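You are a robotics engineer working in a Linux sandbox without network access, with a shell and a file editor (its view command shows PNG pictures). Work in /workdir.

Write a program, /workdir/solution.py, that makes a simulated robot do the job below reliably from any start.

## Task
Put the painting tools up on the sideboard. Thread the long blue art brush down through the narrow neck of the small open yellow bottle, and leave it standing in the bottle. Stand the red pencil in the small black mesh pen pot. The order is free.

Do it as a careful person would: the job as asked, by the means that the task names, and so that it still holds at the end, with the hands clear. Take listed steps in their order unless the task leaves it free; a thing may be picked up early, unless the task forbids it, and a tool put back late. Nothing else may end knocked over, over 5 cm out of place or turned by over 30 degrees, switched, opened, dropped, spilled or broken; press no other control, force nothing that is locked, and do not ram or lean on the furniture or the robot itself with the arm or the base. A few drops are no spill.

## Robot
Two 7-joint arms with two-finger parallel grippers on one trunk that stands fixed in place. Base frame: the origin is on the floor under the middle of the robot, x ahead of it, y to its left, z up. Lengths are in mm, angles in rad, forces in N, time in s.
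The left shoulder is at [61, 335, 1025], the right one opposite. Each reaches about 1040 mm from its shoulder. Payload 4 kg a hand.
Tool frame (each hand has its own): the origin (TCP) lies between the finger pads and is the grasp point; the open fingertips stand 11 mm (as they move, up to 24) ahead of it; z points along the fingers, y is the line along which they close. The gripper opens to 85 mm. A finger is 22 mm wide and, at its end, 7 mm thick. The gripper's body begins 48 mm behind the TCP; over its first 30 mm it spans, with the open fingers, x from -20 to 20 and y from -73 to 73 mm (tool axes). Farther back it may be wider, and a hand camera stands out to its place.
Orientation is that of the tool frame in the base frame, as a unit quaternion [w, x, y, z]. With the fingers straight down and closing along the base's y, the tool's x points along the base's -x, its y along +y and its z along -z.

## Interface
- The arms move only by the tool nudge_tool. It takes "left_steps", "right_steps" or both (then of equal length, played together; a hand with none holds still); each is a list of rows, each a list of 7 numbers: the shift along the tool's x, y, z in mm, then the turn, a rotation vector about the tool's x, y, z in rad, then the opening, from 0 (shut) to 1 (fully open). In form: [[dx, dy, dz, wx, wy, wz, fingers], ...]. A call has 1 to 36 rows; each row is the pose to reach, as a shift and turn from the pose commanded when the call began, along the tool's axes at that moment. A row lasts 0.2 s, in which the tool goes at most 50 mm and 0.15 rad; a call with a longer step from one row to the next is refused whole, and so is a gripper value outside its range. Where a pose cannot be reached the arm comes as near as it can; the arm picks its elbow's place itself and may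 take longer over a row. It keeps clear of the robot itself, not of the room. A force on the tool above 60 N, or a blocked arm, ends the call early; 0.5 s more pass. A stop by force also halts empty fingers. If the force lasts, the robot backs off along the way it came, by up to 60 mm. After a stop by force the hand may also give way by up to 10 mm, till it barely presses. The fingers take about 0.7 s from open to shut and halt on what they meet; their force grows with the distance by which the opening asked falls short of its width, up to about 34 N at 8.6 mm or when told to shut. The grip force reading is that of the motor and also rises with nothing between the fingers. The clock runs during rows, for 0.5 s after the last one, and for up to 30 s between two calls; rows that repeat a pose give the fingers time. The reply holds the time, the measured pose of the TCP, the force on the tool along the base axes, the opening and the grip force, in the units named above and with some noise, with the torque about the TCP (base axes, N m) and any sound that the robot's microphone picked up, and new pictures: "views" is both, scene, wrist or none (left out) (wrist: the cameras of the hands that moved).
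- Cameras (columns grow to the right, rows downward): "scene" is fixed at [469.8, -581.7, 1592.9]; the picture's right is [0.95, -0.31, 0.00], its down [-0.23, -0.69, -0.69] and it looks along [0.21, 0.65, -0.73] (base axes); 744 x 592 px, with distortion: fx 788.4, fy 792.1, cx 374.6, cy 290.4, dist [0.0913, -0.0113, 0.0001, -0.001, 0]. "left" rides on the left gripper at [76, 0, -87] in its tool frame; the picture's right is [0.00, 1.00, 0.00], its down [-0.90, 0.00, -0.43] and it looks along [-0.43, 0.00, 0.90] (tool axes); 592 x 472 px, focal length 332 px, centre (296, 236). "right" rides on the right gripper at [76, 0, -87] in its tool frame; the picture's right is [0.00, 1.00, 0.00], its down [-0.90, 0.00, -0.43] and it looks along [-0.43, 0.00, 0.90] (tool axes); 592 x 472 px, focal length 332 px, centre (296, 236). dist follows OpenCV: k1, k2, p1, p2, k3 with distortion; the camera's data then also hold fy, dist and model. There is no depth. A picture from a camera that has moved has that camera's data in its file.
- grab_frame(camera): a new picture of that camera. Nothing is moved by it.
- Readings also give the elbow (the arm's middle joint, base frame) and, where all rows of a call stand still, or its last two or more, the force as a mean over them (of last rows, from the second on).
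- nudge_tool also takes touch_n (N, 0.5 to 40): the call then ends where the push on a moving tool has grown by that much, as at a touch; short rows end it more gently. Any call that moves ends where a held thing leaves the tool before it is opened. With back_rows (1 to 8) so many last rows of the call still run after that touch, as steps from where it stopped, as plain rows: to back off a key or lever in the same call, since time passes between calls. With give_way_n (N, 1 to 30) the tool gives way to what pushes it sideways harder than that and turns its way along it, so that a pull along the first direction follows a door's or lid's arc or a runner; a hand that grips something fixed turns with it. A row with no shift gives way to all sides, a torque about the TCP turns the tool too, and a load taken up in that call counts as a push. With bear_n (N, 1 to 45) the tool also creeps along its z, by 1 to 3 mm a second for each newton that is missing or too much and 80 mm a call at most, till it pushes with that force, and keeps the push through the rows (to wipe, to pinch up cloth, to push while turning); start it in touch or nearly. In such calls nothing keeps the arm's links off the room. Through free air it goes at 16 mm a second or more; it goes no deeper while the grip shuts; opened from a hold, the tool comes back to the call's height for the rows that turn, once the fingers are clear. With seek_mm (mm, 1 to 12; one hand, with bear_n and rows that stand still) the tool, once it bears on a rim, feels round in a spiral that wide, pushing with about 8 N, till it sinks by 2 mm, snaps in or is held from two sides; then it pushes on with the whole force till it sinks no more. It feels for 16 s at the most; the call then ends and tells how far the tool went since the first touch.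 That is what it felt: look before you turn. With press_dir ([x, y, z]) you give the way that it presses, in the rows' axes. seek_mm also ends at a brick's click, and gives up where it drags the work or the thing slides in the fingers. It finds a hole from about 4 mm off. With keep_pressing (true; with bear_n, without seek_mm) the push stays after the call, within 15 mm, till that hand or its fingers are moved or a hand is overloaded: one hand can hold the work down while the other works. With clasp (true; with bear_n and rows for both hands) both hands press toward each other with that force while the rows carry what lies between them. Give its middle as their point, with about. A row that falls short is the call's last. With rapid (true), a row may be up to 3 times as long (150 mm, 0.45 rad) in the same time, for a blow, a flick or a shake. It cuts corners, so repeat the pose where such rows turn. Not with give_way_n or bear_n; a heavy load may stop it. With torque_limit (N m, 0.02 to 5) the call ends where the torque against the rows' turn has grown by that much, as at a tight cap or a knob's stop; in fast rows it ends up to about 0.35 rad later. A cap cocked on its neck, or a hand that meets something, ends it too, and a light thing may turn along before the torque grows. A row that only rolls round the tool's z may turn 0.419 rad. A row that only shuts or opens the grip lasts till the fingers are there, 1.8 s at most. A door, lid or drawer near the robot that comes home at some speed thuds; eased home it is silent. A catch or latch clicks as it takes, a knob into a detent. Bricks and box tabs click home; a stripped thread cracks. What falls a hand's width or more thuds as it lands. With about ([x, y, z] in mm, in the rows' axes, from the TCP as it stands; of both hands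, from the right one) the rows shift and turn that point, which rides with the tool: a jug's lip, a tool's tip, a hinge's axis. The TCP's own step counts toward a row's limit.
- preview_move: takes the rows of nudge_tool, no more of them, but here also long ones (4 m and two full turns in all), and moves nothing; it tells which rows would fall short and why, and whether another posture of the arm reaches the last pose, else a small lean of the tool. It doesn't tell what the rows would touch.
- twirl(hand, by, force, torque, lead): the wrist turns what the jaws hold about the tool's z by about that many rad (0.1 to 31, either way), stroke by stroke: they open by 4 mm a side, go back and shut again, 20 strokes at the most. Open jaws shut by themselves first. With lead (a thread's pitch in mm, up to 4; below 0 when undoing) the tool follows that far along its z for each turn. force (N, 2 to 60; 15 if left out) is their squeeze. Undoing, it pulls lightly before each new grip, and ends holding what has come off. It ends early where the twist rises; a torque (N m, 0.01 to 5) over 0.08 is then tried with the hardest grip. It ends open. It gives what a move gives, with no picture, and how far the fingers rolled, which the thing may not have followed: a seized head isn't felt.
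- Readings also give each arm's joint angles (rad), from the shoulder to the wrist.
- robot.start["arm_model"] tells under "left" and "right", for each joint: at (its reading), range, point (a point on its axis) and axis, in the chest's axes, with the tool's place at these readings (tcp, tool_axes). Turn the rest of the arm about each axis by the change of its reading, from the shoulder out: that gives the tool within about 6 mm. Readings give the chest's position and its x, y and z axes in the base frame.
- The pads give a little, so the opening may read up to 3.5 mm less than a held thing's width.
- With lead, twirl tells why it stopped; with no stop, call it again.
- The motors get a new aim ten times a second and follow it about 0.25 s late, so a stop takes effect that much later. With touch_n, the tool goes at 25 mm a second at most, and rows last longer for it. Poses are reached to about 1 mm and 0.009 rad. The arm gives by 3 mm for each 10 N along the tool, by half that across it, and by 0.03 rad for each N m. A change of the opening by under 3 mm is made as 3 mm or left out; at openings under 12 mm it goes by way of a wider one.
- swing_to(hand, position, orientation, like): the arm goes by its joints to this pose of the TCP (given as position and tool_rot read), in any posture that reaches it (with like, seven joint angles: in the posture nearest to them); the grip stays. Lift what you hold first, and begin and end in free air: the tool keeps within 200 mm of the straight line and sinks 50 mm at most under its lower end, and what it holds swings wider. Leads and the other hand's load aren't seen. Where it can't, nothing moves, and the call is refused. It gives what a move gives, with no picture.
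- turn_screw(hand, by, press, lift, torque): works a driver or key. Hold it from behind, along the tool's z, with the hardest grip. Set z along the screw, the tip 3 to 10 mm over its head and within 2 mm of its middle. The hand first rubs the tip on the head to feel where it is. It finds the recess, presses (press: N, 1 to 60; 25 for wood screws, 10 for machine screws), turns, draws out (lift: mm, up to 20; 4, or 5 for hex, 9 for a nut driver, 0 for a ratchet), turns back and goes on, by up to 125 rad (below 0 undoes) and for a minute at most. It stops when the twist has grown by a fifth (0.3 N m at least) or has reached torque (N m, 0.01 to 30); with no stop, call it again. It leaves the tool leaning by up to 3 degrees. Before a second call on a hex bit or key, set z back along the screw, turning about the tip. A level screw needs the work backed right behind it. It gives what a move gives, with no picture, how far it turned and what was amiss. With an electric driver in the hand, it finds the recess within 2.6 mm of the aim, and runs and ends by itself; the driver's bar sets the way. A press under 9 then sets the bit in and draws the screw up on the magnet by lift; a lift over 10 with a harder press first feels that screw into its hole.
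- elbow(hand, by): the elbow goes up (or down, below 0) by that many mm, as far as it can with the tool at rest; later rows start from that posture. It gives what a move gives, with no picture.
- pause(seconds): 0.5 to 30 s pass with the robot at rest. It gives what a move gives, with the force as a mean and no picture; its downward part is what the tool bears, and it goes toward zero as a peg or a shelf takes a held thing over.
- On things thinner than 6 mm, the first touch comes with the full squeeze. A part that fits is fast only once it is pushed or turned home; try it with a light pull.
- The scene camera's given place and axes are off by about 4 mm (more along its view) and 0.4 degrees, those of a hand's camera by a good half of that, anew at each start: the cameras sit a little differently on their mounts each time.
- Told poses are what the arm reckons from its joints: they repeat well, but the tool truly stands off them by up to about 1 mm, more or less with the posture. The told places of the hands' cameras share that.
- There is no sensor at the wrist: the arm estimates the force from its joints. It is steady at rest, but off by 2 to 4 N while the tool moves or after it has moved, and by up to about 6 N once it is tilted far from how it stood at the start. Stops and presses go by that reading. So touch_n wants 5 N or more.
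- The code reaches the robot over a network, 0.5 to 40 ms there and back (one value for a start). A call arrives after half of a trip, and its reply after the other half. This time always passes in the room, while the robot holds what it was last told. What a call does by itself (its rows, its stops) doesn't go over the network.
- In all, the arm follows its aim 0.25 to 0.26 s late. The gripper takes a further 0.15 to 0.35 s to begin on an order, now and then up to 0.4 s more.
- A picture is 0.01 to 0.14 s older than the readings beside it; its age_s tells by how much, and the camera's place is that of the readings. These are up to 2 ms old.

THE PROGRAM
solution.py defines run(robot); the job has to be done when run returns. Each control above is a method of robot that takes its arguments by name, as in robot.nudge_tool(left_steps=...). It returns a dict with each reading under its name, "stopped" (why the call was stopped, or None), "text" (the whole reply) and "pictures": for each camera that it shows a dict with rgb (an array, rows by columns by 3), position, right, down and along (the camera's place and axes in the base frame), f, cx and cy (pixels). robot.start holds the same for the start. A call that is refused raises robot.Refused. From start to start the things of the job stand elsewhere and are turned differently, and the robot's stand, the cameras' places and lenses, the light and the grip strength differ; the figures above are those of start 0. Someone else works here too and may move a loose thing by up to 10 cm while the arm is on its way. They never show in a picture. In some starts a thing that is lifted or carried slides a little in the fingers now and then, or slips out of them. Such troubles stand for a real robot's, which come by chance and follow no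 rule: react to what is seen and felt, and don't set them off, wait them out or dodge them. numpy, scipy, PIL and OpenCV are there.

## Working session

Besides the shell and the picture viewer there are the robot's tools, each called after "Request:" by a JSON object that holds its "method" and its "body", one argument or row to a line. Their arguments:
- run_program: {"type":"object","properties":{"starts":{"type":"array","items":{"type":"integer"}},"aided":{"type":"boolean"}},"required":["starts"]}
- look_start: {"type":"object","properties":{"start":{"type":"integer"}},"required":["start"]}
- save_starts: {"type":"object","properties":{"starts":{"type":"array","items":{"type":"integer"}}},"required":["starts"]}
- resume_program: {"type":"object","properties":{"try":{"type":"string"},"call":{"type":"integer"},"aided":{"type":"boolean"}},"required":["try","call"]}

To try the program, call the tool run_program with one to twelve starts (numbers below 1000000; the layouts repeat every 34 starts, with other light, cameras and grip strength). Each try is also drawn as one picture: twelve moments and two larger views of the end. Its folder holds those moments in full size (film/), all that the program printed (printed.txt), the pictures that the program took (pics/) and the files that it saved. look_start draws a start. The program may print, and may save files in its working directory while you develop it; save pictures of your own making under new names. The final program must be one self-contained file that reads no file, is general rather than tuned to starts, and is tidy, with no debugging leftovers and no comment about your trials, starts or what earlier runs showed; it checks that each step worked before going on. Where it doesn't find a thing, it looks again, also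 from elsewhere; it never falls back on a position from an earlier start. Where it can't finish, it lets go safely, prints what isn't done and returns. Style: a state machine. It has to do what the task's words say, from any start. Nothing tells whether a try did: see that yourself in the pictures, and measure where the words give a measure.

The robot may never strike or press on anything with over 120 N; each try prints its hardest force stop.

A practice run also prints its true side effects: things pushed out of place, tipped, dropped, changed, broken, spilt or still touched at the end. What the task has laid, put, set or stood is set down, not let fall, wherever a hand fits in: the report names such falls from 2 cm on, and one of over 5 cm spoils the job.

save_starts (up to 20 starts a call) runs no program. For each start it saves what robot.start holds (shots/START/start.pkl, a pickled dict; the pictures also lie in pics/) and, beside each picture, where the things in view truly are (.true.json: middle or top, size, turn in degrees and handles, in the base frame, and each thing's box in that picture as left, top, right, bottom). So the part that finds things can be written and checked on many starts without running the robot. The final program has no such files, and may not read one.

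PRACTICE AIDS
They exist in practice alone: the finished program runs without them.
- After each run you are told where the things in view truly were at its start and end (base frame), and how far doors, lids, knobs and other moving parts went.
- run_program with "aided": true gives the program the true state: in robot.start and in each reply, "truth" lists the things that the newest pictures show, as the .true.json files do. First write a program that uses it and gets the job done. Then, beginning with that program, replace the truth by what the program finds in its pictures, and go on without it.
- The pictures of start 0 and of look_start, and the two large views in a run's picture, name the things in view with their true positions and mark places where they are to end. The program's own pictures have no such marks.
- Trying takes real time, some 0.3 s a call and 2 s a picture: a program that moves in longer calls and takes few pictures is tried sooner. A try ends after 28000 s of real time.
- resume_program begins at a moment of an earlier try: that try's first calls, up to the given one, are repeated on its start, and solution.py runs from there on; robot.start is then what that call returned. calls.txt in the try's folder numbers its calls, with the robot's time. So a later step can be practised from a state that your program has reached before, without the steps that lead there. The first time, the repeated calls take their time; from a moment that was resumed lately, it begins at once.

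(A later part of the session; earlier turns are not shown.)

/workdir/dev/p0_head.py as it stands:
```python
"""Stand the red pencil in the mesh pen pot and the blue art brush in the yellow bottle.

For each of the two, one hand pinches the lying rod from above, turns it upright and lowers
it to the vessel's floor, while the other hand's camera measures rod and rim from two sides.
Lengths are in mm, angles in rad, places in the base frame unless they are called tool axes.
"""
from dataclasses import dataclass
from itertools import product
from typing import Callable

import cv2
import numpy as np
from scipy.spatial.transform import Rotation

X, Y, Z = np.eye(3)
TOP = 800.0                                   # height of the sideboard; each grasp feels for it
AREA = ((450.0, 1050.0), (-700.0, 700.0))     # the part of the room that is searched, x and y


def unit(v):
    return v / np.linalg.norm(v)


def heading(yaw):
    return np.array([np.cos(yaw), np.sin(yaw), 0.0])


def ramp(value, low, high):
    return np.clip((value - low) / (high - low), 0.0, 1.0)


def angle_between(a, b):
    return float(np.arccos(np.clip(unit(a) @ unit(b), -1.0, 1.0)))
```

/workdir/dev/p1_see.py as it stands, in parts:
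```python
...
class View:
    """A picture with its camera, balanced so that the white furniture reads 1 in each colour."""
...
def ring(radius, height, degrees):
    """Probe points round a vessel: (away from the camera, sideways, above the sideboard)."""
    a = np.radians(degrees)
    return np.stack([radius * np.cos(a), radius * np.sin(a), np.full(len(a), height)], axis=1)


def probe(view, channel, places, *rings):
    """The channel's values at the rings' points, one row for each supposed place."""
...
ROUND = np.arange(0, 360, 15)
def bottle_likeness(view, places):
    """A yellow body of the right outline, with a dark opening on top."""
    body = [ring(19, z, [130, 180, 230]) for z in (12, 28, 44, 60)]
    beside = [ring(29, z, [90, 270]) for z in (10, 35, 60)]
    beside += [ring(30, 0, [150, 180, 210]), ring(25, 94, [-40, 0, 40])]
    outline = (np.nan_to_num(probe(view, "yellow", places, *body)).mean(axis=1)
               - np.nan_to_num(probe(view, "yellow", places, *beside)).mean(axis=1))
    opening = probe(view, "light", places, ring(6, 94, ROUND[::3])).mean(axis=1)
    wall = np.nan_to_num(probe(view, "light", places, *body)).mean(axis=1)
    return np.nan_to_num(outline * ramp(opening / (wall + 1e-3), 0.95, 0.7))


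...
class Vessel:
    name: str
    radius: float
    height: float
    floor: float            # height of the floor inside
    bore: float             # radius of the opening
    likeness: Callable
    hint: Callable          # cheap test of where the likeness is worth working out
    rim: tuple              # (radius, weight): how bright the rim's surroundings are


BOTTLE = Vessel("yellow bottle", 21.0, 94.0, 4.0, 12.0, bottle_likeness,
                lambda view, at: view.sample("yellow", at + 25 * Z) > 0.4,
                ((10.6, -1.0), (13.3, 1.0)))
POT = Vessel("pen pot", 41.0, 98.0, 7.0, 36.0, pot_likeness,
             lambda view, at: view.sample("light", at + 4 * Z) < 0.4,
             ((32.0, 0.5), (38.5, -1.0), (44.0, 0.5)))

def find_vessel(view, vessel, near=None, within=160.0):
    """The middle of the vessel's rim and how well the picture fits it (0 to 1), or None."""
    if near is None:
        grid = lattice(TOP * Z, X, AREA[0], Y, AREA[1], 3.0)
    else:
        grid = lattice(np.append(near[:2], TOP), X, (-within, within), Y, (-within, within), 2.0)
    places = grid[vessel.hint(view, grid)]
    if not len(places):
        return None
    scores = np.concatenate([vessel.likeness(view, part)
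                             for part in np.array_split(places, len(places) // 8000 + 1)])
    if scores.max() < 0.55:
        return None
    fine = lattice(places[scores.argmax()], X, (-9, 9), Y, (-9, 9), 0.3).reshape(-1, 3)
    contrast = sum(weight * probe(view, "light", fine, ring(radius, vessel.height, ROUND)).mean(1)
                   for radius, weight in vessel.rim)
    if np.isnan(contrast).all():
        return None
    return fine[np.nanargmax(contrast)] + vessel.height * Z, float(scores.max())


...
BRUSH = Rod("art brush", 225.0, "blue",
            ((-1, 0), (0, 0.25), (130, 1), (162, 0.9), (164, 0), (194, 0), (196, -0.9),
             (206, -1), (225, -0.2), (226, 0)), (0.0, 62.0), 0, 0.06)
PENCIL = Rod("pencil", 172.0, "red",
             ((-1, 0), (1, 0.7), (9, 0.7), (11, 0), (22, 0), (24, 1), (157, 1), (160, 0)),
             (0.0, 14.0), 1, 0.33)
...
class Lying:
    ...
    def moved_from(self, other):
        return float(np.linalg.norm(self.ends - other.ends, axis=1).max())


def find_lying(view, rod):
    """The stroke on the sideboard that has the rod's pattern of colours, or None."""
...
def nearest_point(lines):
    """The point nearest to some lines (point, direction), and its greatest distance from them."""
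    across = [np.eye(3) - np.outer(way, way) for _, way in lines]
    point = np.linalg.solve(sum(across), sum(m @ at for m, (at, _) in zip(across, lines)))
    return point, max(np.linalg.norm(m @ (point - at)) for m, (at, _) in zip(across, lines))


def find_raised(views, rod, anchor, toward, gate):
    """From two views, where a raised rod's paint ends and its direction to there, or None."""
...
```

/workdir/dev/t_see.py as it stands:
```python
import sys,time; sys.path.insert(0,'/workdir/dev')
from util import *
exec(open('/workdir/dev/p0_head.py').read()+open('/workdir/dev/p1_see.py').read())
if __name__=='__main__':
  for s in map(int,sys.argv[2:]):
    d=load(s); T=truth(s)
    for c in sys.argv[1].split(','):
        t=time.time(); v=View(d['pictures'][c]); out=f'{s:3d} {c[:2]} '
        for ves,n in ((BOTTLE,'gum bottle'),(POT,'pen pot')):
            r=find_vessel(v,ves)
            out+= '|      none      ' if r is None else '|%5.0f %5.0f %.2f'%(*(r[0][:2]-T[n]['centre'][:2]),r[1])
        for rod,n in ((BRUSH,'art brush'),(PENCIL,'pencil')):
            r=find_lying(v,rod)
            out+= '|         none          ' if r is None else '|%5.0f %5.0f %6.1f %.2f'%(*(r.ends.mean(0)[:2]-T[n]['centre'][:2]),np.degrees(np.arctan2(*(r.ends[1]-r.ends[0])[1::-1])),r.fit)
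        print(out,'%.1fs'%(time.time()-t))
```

```bash
cd /workdir; python3 - <<'EOF'
s=open('dev/p1_see.py').read()
s=s.replace('''    wall = np.nan_to_num(probe(view, "light", places, *body)).mean(axis=1)
    return np.nan_to_num(outline * ramp(opening / (wall + 1e-3), 0.95, 0.7))
''','''    wall = np.nan_to_num(probe(view, "light", places, *body)).mean(axis=1) + 1e-3
    neck = probe(view, "light", places, ring(14.5, 85, np.arange(110, 251, 20))).mean(axis=1)
    lip = np.percentile(probe(view, "light", places, ring(14, 94, ROUND)), 30, axis=1)
    return np.nan_to_num(outline * ramp(opening / wall, 0.95, 0.7)
                         * ramp(np.minimum(neck, lip) / wall, 0.5, 0.75))
''')
s=s.replace('''    rim: tuple              # (radius, weight): how bright the rim's surroundings are
''','''    rim: tuple              # (radius, height, weight) of the light and dark rings at the rim
''')
s=s.replace("((10.6, -1.0), (13.3, 1.0)))","((10.6, 94.0, -1.0), (13.3, 94.0, 1.0)))")
s=s.replace("((32.0, 0.5), (38.5, -1.0), (44.0, 0.5)))","((30.0, 95.0, 0.5), (38.5, 95.0, -1.0), (46.0, 95.0, 0.5)))")
s=s.replace('''    contrast = sum(weight * probe(view, "light", fine, ring(radius, vessel.height, ROUND)).mean(1)
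                   for radius, weight in vessel.rim)''','''    contrast = sum(weight * probe(view, "light", fine, ring(radius, height, ROUND)).mean(axis=1)
                   for radius, height, weight in vessel.rim)''')
s=s.replace("X, (-9, 9), Y, (-9, 9), 0.3)","X, (-12, 12), Y, (-12, 12), 0.3)")
open('dev/p1_see.py','w').write(s)
EOF
python3 dev/t_see.py scene,left,right $(seq 0 39) > dev/see.txt; awk -F'|' '{print $1,$2}' dev/see.txt | awk '$3!="none" && ($5<0.85 || $3>15 || $3<-15)'; echo; grep sc dev/see.txt | awk -F'|' '{print $2}' | grep -c none
cat > dev/p2_arm.py <<'EOF'
# ---------------------------------------------------------------- hands

PINCH = np.array([0.0, 0.0, 20.0])      # where a rod taken off a flat top sits, in tool axes
CAMERA = np.array([76.0, 0.0, -87.0])   # the hand's camera, in tool axes
OPEN, AJAR, SHUT = 85.0, 34.0, 0.0


class Setback(Exception):
    """A step did not turn out as it should."""


def rotation(vector):
    return Rotation.from_rotvec(vector).as_matrix()


def wrap(angle):
    return (angle + np.pi) % (2 * np.pi) - np.pi


class Pose:
    """A tool pose. Its yaw counts whole turns, so that paths wind the wrist the right way."""

    def __init__(self, place, axes, yaw_near):
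        self.place, self.axes = np.asarray(place, float), axes
        self.yaw = yaw_near + wrap(np.arctan2(axes[0, 1], -axes[1, 1]) - yaw_near)

    @classmethod
    def aimed(cls, yaw, pitch, local, point):
        """Fingers raised by pitch from straight down toward yaw, with the camera on their upper
        side and with the tool's point `local` at `point`."""
        axes = rotation(yaw * Z) @ rotation(-pitch * Y) @ np.diag([1.0, -1.0, -1.0])
        return cls(point - axes @ local, axes, yaw)

    def at(self, local):
        return self.place + local @ self.axes.T

    def local(self, point):
        return (point - self.place) @ self.axes

    def shifted(self, by):
        return Pose(self.place + by, self.axes, self.yaw)

    def turned(self, by, about):
        axes = rotation(by) @ self.axes
        return Pose(self.at(about) - axes @ about, axes, self.yaw + by[2])

    def turn_to(self, other):
        return Rotation.from_matrix(self.axes.T @ other.axes).as_rotvec()

    def way_to(self, goal, about=PINCH, step=35.0, turn_step=0.12):
        """Even steps to the goal, in which the tool's point `about` goes straight."""
        spin = goal.yaw - self.yaw
        tilt = self.turned(spin * Z, about).turn_to(goal)
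        shift = goal.at(about) - self.at(about)
        turn = abs(spin) + np.linalg.norm(tilt)
        length = np.linalg.norm(shift) + turn * np.linalg.norm(about)
        count = int(np.ceil(max(length / step, turn / turn_step, 1)))
        way = []
        for part in np.arange(1, count + 1) / count:
            axes = rotation(part * spin * Z) @ self.axes @ rotation(part * tilt)
            way.append(Pose(self.at(about) + part * shift - axes @ about, axes, self.yaw + part * spin))
        return way

    def route(self, goals):
        """Coarse steps through several goals, for trying a way out beforehand."""
        starts = [self, *goals[:-1]]
        return [pose for a, b in zip(starts, goals) for pose in a.way_to(b, step=90.0, turn_step=0.5)]

    def hull(self, width):
        """Balls (x, y, z, radius) that cover hand and wrist at this opening."""
        balls = [(0, 0, -75, 40), (0, 0, -115, 44), (0, 0, -160, 48), (0, 0, -210, 48),
                 (0, 0, -260, 50), (0, 0, -310, 55), (-43, 0, -100, 31), (78, 0, -97, 32),
                 (55, 0, -155, 35)]
        for side in (-1, 1):
            balls += [(0, side * (width / 2), 10, 12), (0, side * (width / 2 + 18), -22, 17),
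                      (0, side * (width / 4 + 36), -45, 18), (0, side * 53, -70, 19)]
        balls = np.array(balls, float)
        return np.column_stack([self.at(balls[:, :3]), balls[:, 3]])


def room(balls, posts):
    """The least gap between balls and upright cylinders (middle of the top, radius)."""
    gaps = [np.hypot(np.maximum(np.linalg.norm(balls[:, :2] - top[:2], axis=1) - radius, 0),
                     np.maximum(balls[:, 2] - top[2], 0)) - balls[:, 3] for top, radius in posts]
    return float(np.min(gaps)) if gaps else np.inf


def gap(balls, others):
    apart = np.linalg.norm(balls[:, None, :3] - others[None, :, :3], axis=2)
    return float((apart - balls[:, None, 3] - others[None, :, 3]).min())


class Hand:
    """One arm with its gripper and camera."""

    def __init__(self, robot, name):
        self.robot, self.name = robot, name
        self.side = 1.0 if name == "left" else -1.0
        model = robot.start["arm_model"][name]
        joints = np.array(model["point"])
        self.shoulder = joints[1] + robot.start["chest position"]
        self.reach = np.linalg.norm(joints[3] - joints[1]) + np.linalg.norm(joints[5] - joints[3]) - 12
        self.wrist = -np.linalg.norm(model["tcp"] - joints[5]) * Z
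        self.asked = OPEN
        self.read(robot.start, self.bearing(robot.start[name + "_position"])
                  + model["axis"][6][2] * model["at"][6])

    def read(self, reply, yaw_near):
        w, x, y, z = reply[self.name + "_tool_rot"]
        axes = Rotation.from_quat([x, y, z, w]).as_matrix()
        self.pose = Pose(reply[self.name + "_position"], axes, yaw_near)
        self.width = reply[self.name + "_opening"]

    @property
    def holding(self):
        return self.asked == SHUT and 3.0 < self.width < 14.0

    def bearing(self, point):
        return float(np.arctan2(point[1] - self.shoulder[1], point[0] - self.shoulder[0]))

    def eased(self, pose):
        """The pose, leant about the pinch toward the shoulder as far as the arm's length needs."""
        axis = pose.axes.T @ np.cross(heading(self.bearing(pose.place)), Z)
        axis = pose.axes @ unit(axis * (0.25, 1.0, 0.0))
        for lean in np.arange(0.0, 0.8, 0.02):
            leant = pose.turned(lean * axis, PINCH)
            if np.linalg.norm(leant.at(self.wrist) - self.shoulder) <= self.reach:
                break
        return leant

    def rows(self, poses):
        rows = [[*self.pose.local(pose.place).tolist(), *self.pose.turn_to(pose).tolist(),
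                 self.asked / OPEN] for pose in poses]
        return {self.name + "_steps": rows}

    def can_follow(self, goals):
        try:
            reply = self.robot.preview_move(**self.rows(self.pose.route(goals)))
        except self.robot.Refused:
            return False
        return "would fall short" not in reply["text"]

    def play(self, poses, **options):
        """Runs one call; tells whether something stopped it."""
        held = self.holding
        try:
            reply = self.robot.nudge_tool(**self.rows(poses), **options)
        except self.robot.Refused as refusal:
            raise Setback(f"the {self.name} arm refused a move: {refusal}") from refusal
        self.read(reply, self.pose.yaw)
        if held and self.asked == SHUT and not self.holding:
            raise Setback("the rod left the fingers")
        return bool(reply["stopped"])

    def move(self, goal, about=PINCH, step=35.0):
        """A move through free air."""
        while True:
            way = self.pose.way_to(goal, about, step)
            part = way[:22]
            if self.play(part + part[-1:]):
                raise Setback(f"the {self.name} arm was stopped on its way")
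            if (np.linalg.norm(self.pose.place - part[-1].place) > 10.0
                    or np.linalg.norm(self.pose.turn_to(part[-1])) > 0.08):
                raise Setback(f"the {self.name} arm fell short")
            if len(part) == len(way):
                return

    def feel(self, goal, step):
        """A slow move that ends at a touch; tells whether it did."""
        way = self.pose.way_to(goal, step=step)
        return any(self.play(way[i:i + 36], touch_n=6.0) for i in range(0, len(way), 36))

    def grip(self, width):
        self.asked = width
        self.play([self.pose] * 2)

    def rest_pose(self):
        return Pose.aimed(-0.2 * self.side, 0.7, np.zeros(3),
                          np.array([460.0, self.shoulder[1], TOP + 290.0]))

    def rest(self):
        """Draws the empty hand back from the sideboard, to where its camera looks down on it."""
        rest = self.rest_pose()
        if np.linalg.norm(self.pose.place - rest.place) < 10.0:
            return
        if self.pose.place[2] < TOP + 220.0:
            self.move(self.eased(self.pose.shifted((TOP + 240.0 - self.pose.place[2]) * Z)))
        self.asked = OPEN
        if abs(self.pose.yaw - rest.yaw) > 1.3:
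            self.move(Pose.aimed(rest.yaw + np.sign(self.pose.yaw), 0.0, np.zeros(3), rest.place))
        self.move(rest)


EOF
cat > dev/p3_job.py <<'EOF'
# ---------------------------------------------------------------- the job

HOLD = 135.0            # from the foot to the pinch: the fingers then stay well above the rim
CLEAR = 35.0            # how high above the rims a rod is carried
SURE = 0.9              # the fit of a lying rod that shows whole


class Room:
    """The robot, and what its pictures have shown of the vessels."""

    def __init__(self, robot):
        self.robot = robot
        self.hands = [Hand(robot, "left"), Hand(robot, "right")]
        self.rims = {}          # vessel: middle of its rim
        self.filled = {}        # vessel: the rod that stands in it

    def other(self, hand):
        return self.hands[hand is self.hands[0]]

    def view(self, camera):
        return View(self.robot.grab_frame(camera=camera)["pictures"][camera])

    def look(self, *cameras):
        """Takes pictures and notes where they show the vessels; the nearest camera counts."""
        views = [self.view(camera) for camera in cameras]
        for vessel in (BOTTLE, POT):
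            seen = [(np.linalg.norm(found[0] - view.place), found[0]) for view in views
                    if (found := find_vessel(view, vessel)) and found[1] > 0.7]
            if seen:
                self.rims[vessel] = min(seen, key=lambda item: item[0])[1]
        return views

    def posts(self, but=None):
        """Upright cylinders round the vessels and the rods that stand in them."""
        posts = [(rim, vessel.radius) for vessel, rim in self.rims.items() if vessel is not but]
        posts += [(self.rims[vessel] + (rod.length + vessel.floor - vessel.height) * Z, 65.0)
                  for vessel, rod in self.filled.items() if vessel is not but]
        return posts


@dataclass
class Grasp:
    hand: Hand
    foot: int               # the end that will go down
    hold: float             # from that end to the pinch
    yaw: float

    def pose(self, lying):
        up = unit(lying.ends[1 - self.foot] - lying.ends[self.foot])
        yaw = self.yaw + wrap(np.arctan2(up[1], up[0]) - self.yaw)
        return self.hand.eased(Pose.aimed(yaw, 0.0, PINCH, lying.ends[self.foot] + self.hold * up))

    def above(self, lying, height):
        return self.hand.eased(self.pose(lying).shifted(height * Z))


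class Job:
    """Puts one rod into one vessel. Each state is a method that returns the next, or None."""

    MAX_SETBACKS = 8
    MAX_STEPS = 90

    def __init__(self, world, rod, vessel):
        self.world, self.rod, self.vessel = world, rod, vessel
        self.lying = None       # the rod on the sideboard
        self.grasp = None
        self.foot = None        # the held rod's foot, in tool axes
        self.up = None          # its direction from the foot, in tool axes
        self.yaw = None         # the way the hand points at the vessel
        self.eyes = None        # the two poses from which the other hand watches
        self.brought = False    # whether the rod has been over the vessel
        self.setbacks = 0
        self.done = False

    def run(self, state):
        for _ in range(self.MAX_STEPS):
            print(f"{self.rod.name}: {state.__name__}")
            try:
                state = state()
            except Setback as setback:
                print(f"{self.rod.name}: {setback}")
                self.setbacks += 1
                state = self.recover
            if state is None or self.setbacks > self.MAX_SETBACKS:
                break
        if not self.done:
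            self.give_up()

    @property
    def hand(self):
        return self.grasp.hand if self.grasp else self.world.hands[int(self.rim[1] < 0)]

    @property
    def watcher(self):
        return self.world.other(self.hand)

    @property
    def rim(self):
        return self.world.rims[self.vessel]

    # ---- finding

    def note_rod(self, views):
        seen = [lying for view in views if (lying := find_lying(view, self.rod))]
        if seen and (self.lying is None or max(s.fit for s in seen) > self.lying.fit):
            self.lying = max(seen, key=lambda lying: lying.fit)

    def found(self, fit):
        return self.lying is not None and self.lying.fit >= fit and self.vessel in self.world.rims

    def locate(self):
        self.lying = None
        self.note_rod(self.world.look("scene"))
        if not self.found(SURE):
            self.note_rod(self.world.look("left", "right"))
        return self.approach if self.found(SURE) else self.search

    def search(self):
        """Looks along the sideboard with each hand in turn."""
        for hand in self.world.hands:
            hand.rest()
        self.note_rod(self.world.look("scene", "left", "right"))
        for hand in self.world.hands:
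            for y, yaw in ((100.0, 0.0), (-50.0, -0.6), (450.0, 0.0)):
                if self.found(SURE):
                    break
                hand.move(Pose.aimed(hand.side * yaw, 0.7, PINCH,
                                     np.array([600.0, hand.side * y, TOP + 300.0])))
                self.note_rod(self.world.look(hand.name))
            hand.rest()
        if self.found(0.7):
            return self.approach
        raise Setback("cannot see the " + (self.vessel if self.lying else self.rod).name)

    # ---- picking up

    def grasps(self, lying, holds):
        """The grasps that the arms reach and that leave room round the hand, the best first."""
        posts, ranked = self.world.posts(), []
        for hand, foot, hold, turns in product(self.world.hands, (0, 1), holds, (-1, 0, 1)):
            up = lying.ends[1 - foot] - lying.ends[foot]
            grasp = Grasp(hand, foot, hold, np.arctan2(up[1], up[0]) + 2 * np.pi * turns)
            winding = abs(grasp.yaw - hand.bearing(lying.ends[foot] + hold * unit(up)))
            if winding > 3.3:
                continue
            pose = grasp.pose(lying)
            pitch, roll = np.abs(pose.axes[2, :2])
            free = min(room(p.hull(AJAR), posts) for p in (pose, grasp.above(lying, 130.0)))
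            if pitch < 0.27 and roll < 0.15 and free > 4.0:
                cost = (8 * pitch + 16 * roll + 1.8 * (foot != self.rod.foot) + max(22 - free, 0) / 6
                        + abs(hold - HOLD) / 30 + abs(hand.bearing(self.rim)) + 0.1 * winding)
                ranked.append((cost, grasp))
        return [grasp for _, grasp in sorted(ranked, key=lambda item: item[0])]

    def choose_grasp(self):
        """A grasp to work with, else any by which the rod can be laid somewhere better."""
        for holds in ((HOLD, HOLD - 12), np.arange(25.0, 160.0, 14.0)):
            for grasp in self.grasps(self.lying, holds)[:8]:
                if grasp.hand.can_follow([grasp.above(self.lying, 130.0), grasp.pose(self.lying)]):
                    self.fit_to_insert = len(holds) == 2
                    return grasp
        raise Setback("there is no way to take hold of it")

    def approach(self):
        """Hovers over the rod till two looks agree on where it lies."""
        for _ in range(4):
            self.grasp = self.choose_grasp()
            self.watcher.rest()
            hover = self.grasp.above(self.lying, 130.0)
            self.hand.asked = OPEN
            if min(room(p.hull(OPEN), self.world.posts()) for p in self.hand.pose.route([hover])) < 15:
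                self.hand.rest()
                self.hand.move(self.grasp.above(self.lying, 260.0))
            self.hand.move(hover)
            before = self.lying
            self.lying = find_lying(self.world.look(self.hand.name, "scene")[0], self.rod)
            if self.lying is None:
                raise Setback("it is not where it was")
            if self.lying.moved_from(before) < 20.0 and self.lying.fit > 0.8:
                return self.descend
        raise Setback("it does not show clearly")

    def descend(self):
        """Comes down round the rod, with a last look at it on the way."""
        hand, grasp = self.hand, self.grasp
        if room(grasp.pose(self.lying).hull(AJAR), self.world.posts()) < 0.0:
            return self.approach
        hand.asked = AJAR
        hand.move(grasp.above(self.lying, 45.0))
        seen = find_lying(self.world.look(hand.name, "scene")[0], self.rod)
        if seen and seen.fit >= SURE:
            moved, self.lying = seen.moved_from(self.lying) > 12.0, seen
        else:
            moved = seen is None or np.linalg.norm(np.cross(
                self.lying.ends - seen.ends[0], unit(seen.ends[1] - seen.ends[0])), axis=1).max() > 8.0
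        if moved or room(grasp.pose(self.lying).hull(AJAR), self.world.posts()) < 0.0:
            hand.move(hand.eased(hand.pose.shifted(85.0 * Z)))
            return self.approach
        return self.pinch

    def pinch(self):
        """Feels for the top with the fingertips and shuts them just above it."""
        hand, pose = self.hand, self.grasp.pose(self.lying)
        hand.move(pose.shifted(10.0 * Z), step=15.0)
        corners = np.array([(x, y, 23.0) for x in (-10, 10) for y in (-AJAR / 2 - 5, AJAR / 2 + 5)])
        for _ in range(2):
            if not hand.feel(pose.shifted(-12.0 * Z), 1.2):
                raise Setback("the fingers felt no top")
            if hand.pose.at(corners)[:, 2].min() < TOP + 2.5:
                break
        else:
            raise Setback("the fingers came down on something")
        rise = 1.5 - abs(pose.axes[2, 1]) * (AJAR - 8.0) / 2
        hand.move(hand.pose.shifted(max(rise, 0.5) * Z))
        hand.grip(SHUT)
        if not hand.holding:
            raise Setback("the fingers shut on nothing that fits")
        ends = hand.pose.local(self.lying.ends) * (1, 0, 1)
        self.foot = ends[self.grasp.foot]
        self.up = unit(ends[1 - self.grasp.foot] - self.foot)
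        return self.lift

    def carry_height(self):
        return TOP + max(vessel.height for vessel in self.world.rims) + CLEAR

    def lift(self):
        hand = self.hand
        hand.move(hand.eased(hand.pose.shifted(25.0 * Z)), step=10.0)
        hand.move(hand.eased(hand.pose.shifted((self.carry_height() - hand.pose.at(PINCH)[2]) * Z)))
        return self.carry if self.fit_to_insert else self.lay_down

    # ---- putting in

    def upright(self, foot_at, yaw, lean=0.0):
        """The pose in which the held rod stands on that point, leaning away from the hand."""
        pose = Pose.aimed(yaw, np.pi / 2, self.foot, foot_at)
        now, wanted = pose.axes @ self.up, np.cos(lean) * Z + np.sin(lean) * heading(yaw)
        axis = np.cross(now, wanted)
        return pose.turned(axis / max(np.linalg.norm(axis), 1e-9) * angle_between(now, wanted), self.foot)

    def eye_poses(self, yaw, avoid):
        """Two poses from which the other hand sees the rim, clear of the balls to avoid."""
        aim, posts, watcher = self.rim + 35.0 * Z, self.world.posts(), self.watcher
        for (distance, dip), turns in product(((310.0, 0.58), (350.0, 0.7), (400.0, 0.8)),
                                              ((1.65, 0.95), (1.45, 0.85), (1.9, 1.25))):
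            local = CAMERA + distance * np.array([-np.sin(0.27), 0.0, np.cos(0.27)])
            eyes = [Pose.aimed(yaw + self.hand.side * turn, np.pi / 2 - dip + 0.27, local, aim)
                    for turn in turns]
            balls = np.vstack([pose.hull(OPEN) for pose in eyes[0].route(eyes)])
            if room(balls, posts) > 25.0 and gap(balls, avoid) > 25.0 and watcher.can_follow(eyes):
                return eyes
        return None

    def carry(self):
        """Turns the rod upright and brings its foot over the vessel."""
        hand, depth = self.hand, self.vessel.height - self.vessel.floor
        self.watcher.rest()
        over = np.append(self.rim[:2], self.carry_height())
        for yaw in -hand.side * np.array([0.7, 0.45, 0.95, 0.2, -0.1]):
            above = self.upright(over, yaw)
            down = [self.upright(self.rim - depth * Z, yaw, lean) for lean in (0.0, self.rod.lean)]
            swung = hand.eased(hand.pose.turned((yaw - hand.pose.yaw) * Z, PINCH))
            way = ([swung] if abs(yaw - hand.pose.yaw) > 1.0 else []) + [above]
            balls = np.vstack([pose.hull(AJAR) for pose in [above, *down]])
            if room(balls, self.world.posts(but=self.vessel)) > 10.0 and hand.can_follow(way + down):
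                self.eyes = self.eye_poses(yaw, balls)
                if self.eyes:
                    break
        else:
            raise Setback("there is no way to bring it to the " + self.vessel.name)
        self.yaw = yaw
        for pose in way:
            hand.move(pose, about=self.foot if pose is above else PINCH)
        self.brought = True
        return self.align

    def watch(self):
        """Pictures from both eye poses, the newest last, and the rim that they agree on."""
        watcher = self.watcher
        self.eyes.sort(key=lambda eye: np.linalg.norm(eye.place - watcher.pose.place))
        views = []
        for eye in self.eyes:
            if np.linalg.norm(eye.place - watcher.pose.place) > 5.0:
                watcher.move(eye, about=eye.local(self.rim) if views else PINCH)
            views.append(self.world.view(watcher.name))
        rims = [find_vessel(view, self.vessel, near=self.rim) for view in views]
        if all(rims):
            rim, miss = nearest_point([(view.place, unit(found[0] - view.place))
                                       for view, found in zip(views, rims)])
            if miss < 0.2 * self.vessel.bore and abs(rim[2] - TOP - self.vessel.height) < 12.0:
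                return views, rim
        return views, None

    def sight_held(self, views):
        """Where the held rod's paint ends below the fingers and the way down the rod, or None."""
        pose = self.hand.pose
        return find_raised(views, self.rod, pose.at(PINCH), -pose.axes @ self.up, 30.0)

    def align(self):
        """Measures rod and rim in the same pictures and sets the foot just over the opening."""
        hand, depth = self.hand, self.vessel.height - self.vessel.floor
        for _ in range(6):
            views, rim = self.watch()
            if rim is None:
                self.world.look("scene", self.watcher.name)
                rim, seen = self.rim, None
            else:
                self.world.rims[self.vessel], seen = rim, self.sight_held(views)
            if np.linalg.norm((rim - hand.pose.at(self.foot))[:2]) > 35.0:
                hand.move(hand.pose.shifted((self.carry_height() - hand.pose.at(self.foot)[2]) * Z))
                return self.carry
            if seen is None:
                continue
            end, down = seen
            foot = end + self.rod.bare[self.grasp.foot] * down
            self.foot, self.up = hand.pose.local(foot), -down @ hand.pose.axes
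            if (PINCH - self.foot) @ self.up < depth + 14.0 or angle_between(self.up, X) > 0.6:
                return self.lay_down
            error = foot - rim
            if (np.linalg.norm(error[:2]) < 0.13 * self.vessel.bore and error[2] < 25.0
                    and angle_between(down, -Z) < 0.03):
                return self.enter
            hand.move(self.upright(rim + 18.0 * Z, self.yaw), about=self.foot, step=12.0)
        raise Setback("cannot line it up with the " + self.vessel.name)

    def enter(self):
        """Lowers the foot through the opening and checks that the rod runs through it."""
        hand = self.hand
        touched = hand.feel(self.upright(self.rim - 25.0 * Z, self.yaw), 3.0)
        if not touched:
            views, rim = self.watch()
            seen = self.sight_held(views)
            if rim is not None and seen is not None:
                end, down = seen
                miss = end + down * (rim[2] - end[2]) / down[2] - rim
                if np.linalg.norm(miss) < 0.5 * self.vessel.bore and angle_between(down, -Z) < 0.08:
                    return self.lower
        self.withdraw()
        return self.align

    def withdraw(self):
        hand = self.hand
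        hand.move(hand.pose.shifted((self.rim[2] + CLEAR - hand.pose.at(self.foot)[2]) * Z), step=12.0)

    def lower(self):
        """Goes down till the foot is felt on the vessel's floor."""
        hand = self.hand
        floor = self.rim - (self.vessel.height - self.vessel.floor) * Z
        touched = (hand.feel(self.upright(floor + 12.0 * Z, self.yaw), 4.0)
                   or hand.feel(self.upright(floor - 12.0 * Z, self.yaw), 1.0))
        if touched and hand.pose.at(self.foot)[2] < floor[2] + 30.0:
            return self.release
        self.withdraw()
        return self.align

    def release(self):
        """Leans the rod to the rim, lets go and draws back."""
        hand = self.hand
        hand.move(self.upright(hand.pose.at(self.foot) + 1.0 * Z, self.yaw, self.rod.lean),
                  about=self.foot, step=8.0)
        hand.grip(16.0)
        hand.grip(AJAR)
        hand.move(hand.pose.shifted(-90.0 * hand.pose.axes[:, 2]), step=15.0)
        return self.verify

    def verify(self):
        """Checks that the rod stands by itself, with its foot on the vessel's floor."""
        rod, vessel = self.rod, self.vessel
        self.world.filled[vessel] = rod
        for _ in range(2):
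            views, rim = self.watch()
            rim = self.rim if rim is None else rim
            seen = find_raised(views, rod, rim, Z, vessel.bore + 12.0)
            if seen is not None:
                end, up = seen
                foot = end - (rod.length - rod.bare[1 - self.grasp.foot]) * up - rim
                if (np.linalg.norm(foot[:2]) < vessel.radius + 8.0
                        and abs(foot[2] + vessel.height - vessel.floor) < 20.0):
                    self.world.rims[vessel], self.done = rim, True
                    break
        for hand in (self.watcher, self.hand):
            hand.rest()
        if self.done:
            return None
        del self.world.filled[vessel]
        self.brought = False
        raise Setback("it is not standing in the " + vessel.name)

    # ---- setbacks

    def lay_down(self):
        raise Setback("todo")

    def recover(self):
        """Gets the hands clear and starts over from what they hold."""
        if self.grasp and self.hand.holding:
            return self.carry
        if self.grasp and self.hand.asked != OPEN:
            self.hand.grip(AJAR)
            self.hand.move(self.hand.eased(self.hand.pose.shifted(-70.0 * self.hand.pose.axes[:, 2])))
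        if self.brought:
            return self.verify
        for hand in self.world.hands:
            hand.rest()
        return self.locate

    def give_up(self):
        print(f"Not done: the {self.rod.name} is not standing in the {self.vessel.name}.")


def run(robot):
    world = Room(robot)
    jobs = [Job(world, PENCIL, POT), Job(world, BRUSH, BOTTLE)]
    for job in jobs:
        job.run(job.locate)
EOF
cat > dev/p9_dev.py <<'EOF'


# ---- DEV ONLY
class Spy:
    def __init__(s, robot):
        s._r = robot; s.start = robot.start; s.Refused = robot.Refused; s.T = {}; s.n = 0
        s.log = open("trace.txt", "w")
        s.truth(robot.start)
    def truth(s, r):
        for t in r.get("truth") or []:
            if t["name"] in ("pencil", "art brush", "pen pot", "gum bottle"):
                v = (t["centre"], t.get("yaw"), t.get("tilt"), t.get("foot_top_z"))
                if s.T.get(t["name"]) != v: print("      TRUTH", t["name"], *v)
                s.T[t["name"]] = v
    def __getattr__(s, name):
        f = getattr(s._r, name)
        def call(**k):
            s.n += 1
            r = f(**k)
            if name == "preview_move":
                if "would fall short" in r["text"] or s.n < 4: print("   ", s.n, "preview", r["text"][:200])
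            elif name == "grab_frame": print("   ", s.n, "pic", k["camera"])
            else:
                for h in ("left", "right"):
                    if h + "_position" in r:
                        print("   ", s.n, name[:5], h, "t", r["t"], r[h + "_position"], "q", [round(q, 1) for q in r[h + "_joint angles"]], "F", r[h + "_contact_force"], "o", r[h + "_opening"], (r["stopped"] or "")[:90], *[l for l in r["text"].split("\n") if "sound" in l or "heard" in l])
            s.truth(r)
            return r
        return call
def _spy(name):
    f = globals()[name]
    def g(*a, **k):
        r = f(*a, **k); print("      ", name, r if not hasattr(r, "ends") else (r.ends[:, :2].round(1).tolist(), round(r.fit, 2))); return r
    globals()[name] = g
np.set_printoptions(precision=3, suppress=True, legacy="1.25")
for _n in ("find_raised", "find_lying", "nearest_point"): _spy(_n)
_run = run
def run(robot): _run(Spy(robot))
EOF
cat > dev/build.sh <<'EOF'
#!/bin/bash
cd /workdir/dev; cat p0_head.py p1_see.py p2_arm.py p3_job.py "$@" > ../solution.py; python3 -m py_compile ../solution.py; rm -rf ../__pycache__
EOF
chmod +x dev/build.sh; dev/build.sh p9_dev.py
```

```text
  6 ri   -101  -443 0.68
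  7 ri   -112  -421 0.58
  9 le     -4     1 0.74
 25 ri   -114  -427 0.61
 26 le     -5     4 0.63
 28 ri    -96  -389 0.62
 30 ri      2    -6 0.65
 31 le      3    -1 0.58
 32 ri   -114  -437 0.61
 35 ri   -103  -426 0.61

0
```

Request:
{"method": "run_program", "body": {
  "starts": [0],
  "aided": true
}}

```text
start 0: the program ran to its end; ended at 137 s after 89 calls; force stops 0; side effects: none; picture: runs/004_start0/film.png
truly, at the start (base frame, mm): pencil middle [680.0, -120.0, 804.0], turned 0.0 degrees; pen pot middle [750.0, -220.0, 849.0], turned 0.0 degrees; art brush middle [700.0, 170.0, 805.0], turned 0.0 degrees; gum bottle middle [720.0, 20.0, 847.0], turned 0.0 degrees; index card middle [620.0, 300.0, 800.0], turned -86.0 degrees; sponge middle [630.0, -400.0, 816.0]
truly, at the end (base frame, mm): pencil middle [774.0, -202.0, 886.0], turned -139.0 degrees; pen pot middle [752.0, -219.0, 849.0], turned 0.0 degrees; art brush middle [729.0, 16.0, 916.0], turned -31.0 degrees; gum bottle middle [720.0, 19.0, 847.0], turned 0.0 degrees; sponge middle [630.0, -400.0, 816.0]; index card middle [620.0, 300.0, 800.0], turned -86.0 degrees; rubber stamp middle [640.0, 460.0, 839.0], turned -80.0 degrees; spray bottle trigger middle [844.0, -406.0, 1025.0], turned to -0.0 degrees (shut 0.0, open 20.0); spray bottle middle [850.0, -370.0, 935.0], turned 80.0 degrees; ink pad middle [790.0, 460.0, 808.0], turned -90.0 degrees
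truly, parts that move: spray bottle trigger turns from 0 (shut) to 20 (open) degrees: -0 at the start, -0 to -0 on the way, -0 at the end; top sideboard drawer slides from 0 (shut) to 308 (open) mm: 0 at the start, 0 to 0 on the way, 0 at the end; right sideboard door turns from 0 (shut) to 108 (open) degrees: 0 at the start, 0 to 0 on the way, 0 at the end; middle sideboard drawer slides from 0 (shut) to 308 (open) mm: 0 at the start, 0 to 0 on the way, 0 at the end
 [2.8, 0.5, 1.4] o 9.2 
    79 nudge right t 119.7 [524.7, -31.2, 999.6] q [0.2, 0.7, -0.9, 2.3, -0.8, -1.4, 0.6] F [2.3, -1.7, 0.0] o 85.1 
      TRUTH art brush [725.0, 18.0, 917.0] -31.0 85 [805.0, 1030.0]
      TRUTH gum bottle [720.0, 19.0, 847.0] 0.0 0 [800.0, 894.0]
    80 nudge left t 121.1 [710.3, 29.3, 939.6] q [-0.1, 1.0, -0.5, 1.9, 0.5, -1.1, 0.3] F [2.8, 0.5, 1.4] o 15.9 
    80 nudge right t 121.1 [524.7, -31.2, 999.6] q [0.2, 0.7, -0.9, 2.3, -0.8, -1.4, 0.6] F [2.4, -1.6, -0.1] o 85.1 
      TRUTH art brush [729.0, 16.0, 916.0] -31.0 81 [804.0, 1028.0]
    81 nudge left t 122.4 [710.3, 29.3, 939.6] q [-0.1, 1.0, -0.5, 1.9, 0.5, -1.1, 0.3] F [2.9, 0.5, 1.4] o 33.7 
    81 nudge right t 122.4 [524.7, -31.2, 999.6] q [0.2, 0.7, -0.9, 2.3, -0.8, -1.4, 0.6] F [2.4, -1.7, 0.0] o 85.1 
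    82 nudge left t 124.5 [641.9, 86.1, 947.0] q [-0.2, 1.0, -0.5, 2.2, 0.6, -1.2, 0.3] F [1.4, 3.3, 0.5] o 34.0 
    82 nudge right t 124.5 [524.6, -31.1, 999.6] q [0.2, 0.7, -0.9, 2.3, -0.8, -1.4, 0.6] F [2.2, -1.4, 0.0] o 85.1 
art brush: verify
    83 pic right
    84 nudge left t 126.9 [642.0, 86.1, 947.0] q [-0.2, 1.0, -0.5, 2.2, 0.6, -1.2, 0.3] F [1.9, 2.2, 0.6] o 34.0 
    84 nudge right t 126.9 [603.1, -143.3, 999.6] q [-0.9, 1.1, -1.3, 2.1, 0.6, -0.1, 0.6] F [1.6, 0.1, 0.5] o 85.1 
    85 pic right
       nearest_point (array([721.006,  20.594, 895.36 ]), 0.07094253300285988)
       nearest_point (array([735.751,  13.334, 968.282]), 0.3406467371252258)
       find_raised (array([735.751,  13.334, 968.282]), array([ 0.108, -0.064,  0.992]))
    86 nudge left t 128.2 [642.0, 86.2, 946.9] q [-0.2, 1.0, -0.5, 2.2, 0.6, -1.2, 0.3] F [2.0, 2.2, 0.6] o 34.0 
    86 nudge right t 128.2 [602.5, -143.7, 1040.2] q [-0.9, 1.1, -1.4, 2.0, 0.6, -0.0, 0.6] F [1.2, 0.0, -1.1] o 85.1 
    87 nudge left t 131.1 [641.9, 86.1, 946.9] q [-0.2, 1.0, -0.5, 2.2, 0.6, -1.2, 0.3] F [2.9, 1.2, 2.0] o 34.0 
    87 nudge right t 131.1 [460.6, -335.0, 1089.3] q [-2.1, 0.3, -2.2, 2.1, 0.3, 0.6, 0.0] F [1.3, -0.6, 0.7] o 85.1 
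    88 nudge left t 132.5 [642.5, 86.5, 1040.1] q [-0.3, 0.7, -0.6, 2.2, 0.5, -1.0, 0.1] F [3.4, 2.3, 2.6] o 33.7 
    88 nudge right t 132.5 [460.8, -334.8, 1089.8] q [-2.1, 0.3, -2.2, 2.1, 0.3, 0.6, 0.0] F [1.2, -0.5, 0.5] o 85.1 
    89 nudge left t 137.0 [459.6, 334.3, 1090.6] q [-1.5, -0.4, -0.8, 2.1, 2.2, -0.9, -1.9] F [1.5, 2.3, -1.7] o 85.1 
    89 nudge right t 137.0 [460.5, -334.9, 1089.8] q [-2.1, 0.3, -2.2, 2.1, 0.3, 0.6, 0.0] F [1.7, -1.1, 0.2] o 85.1
```

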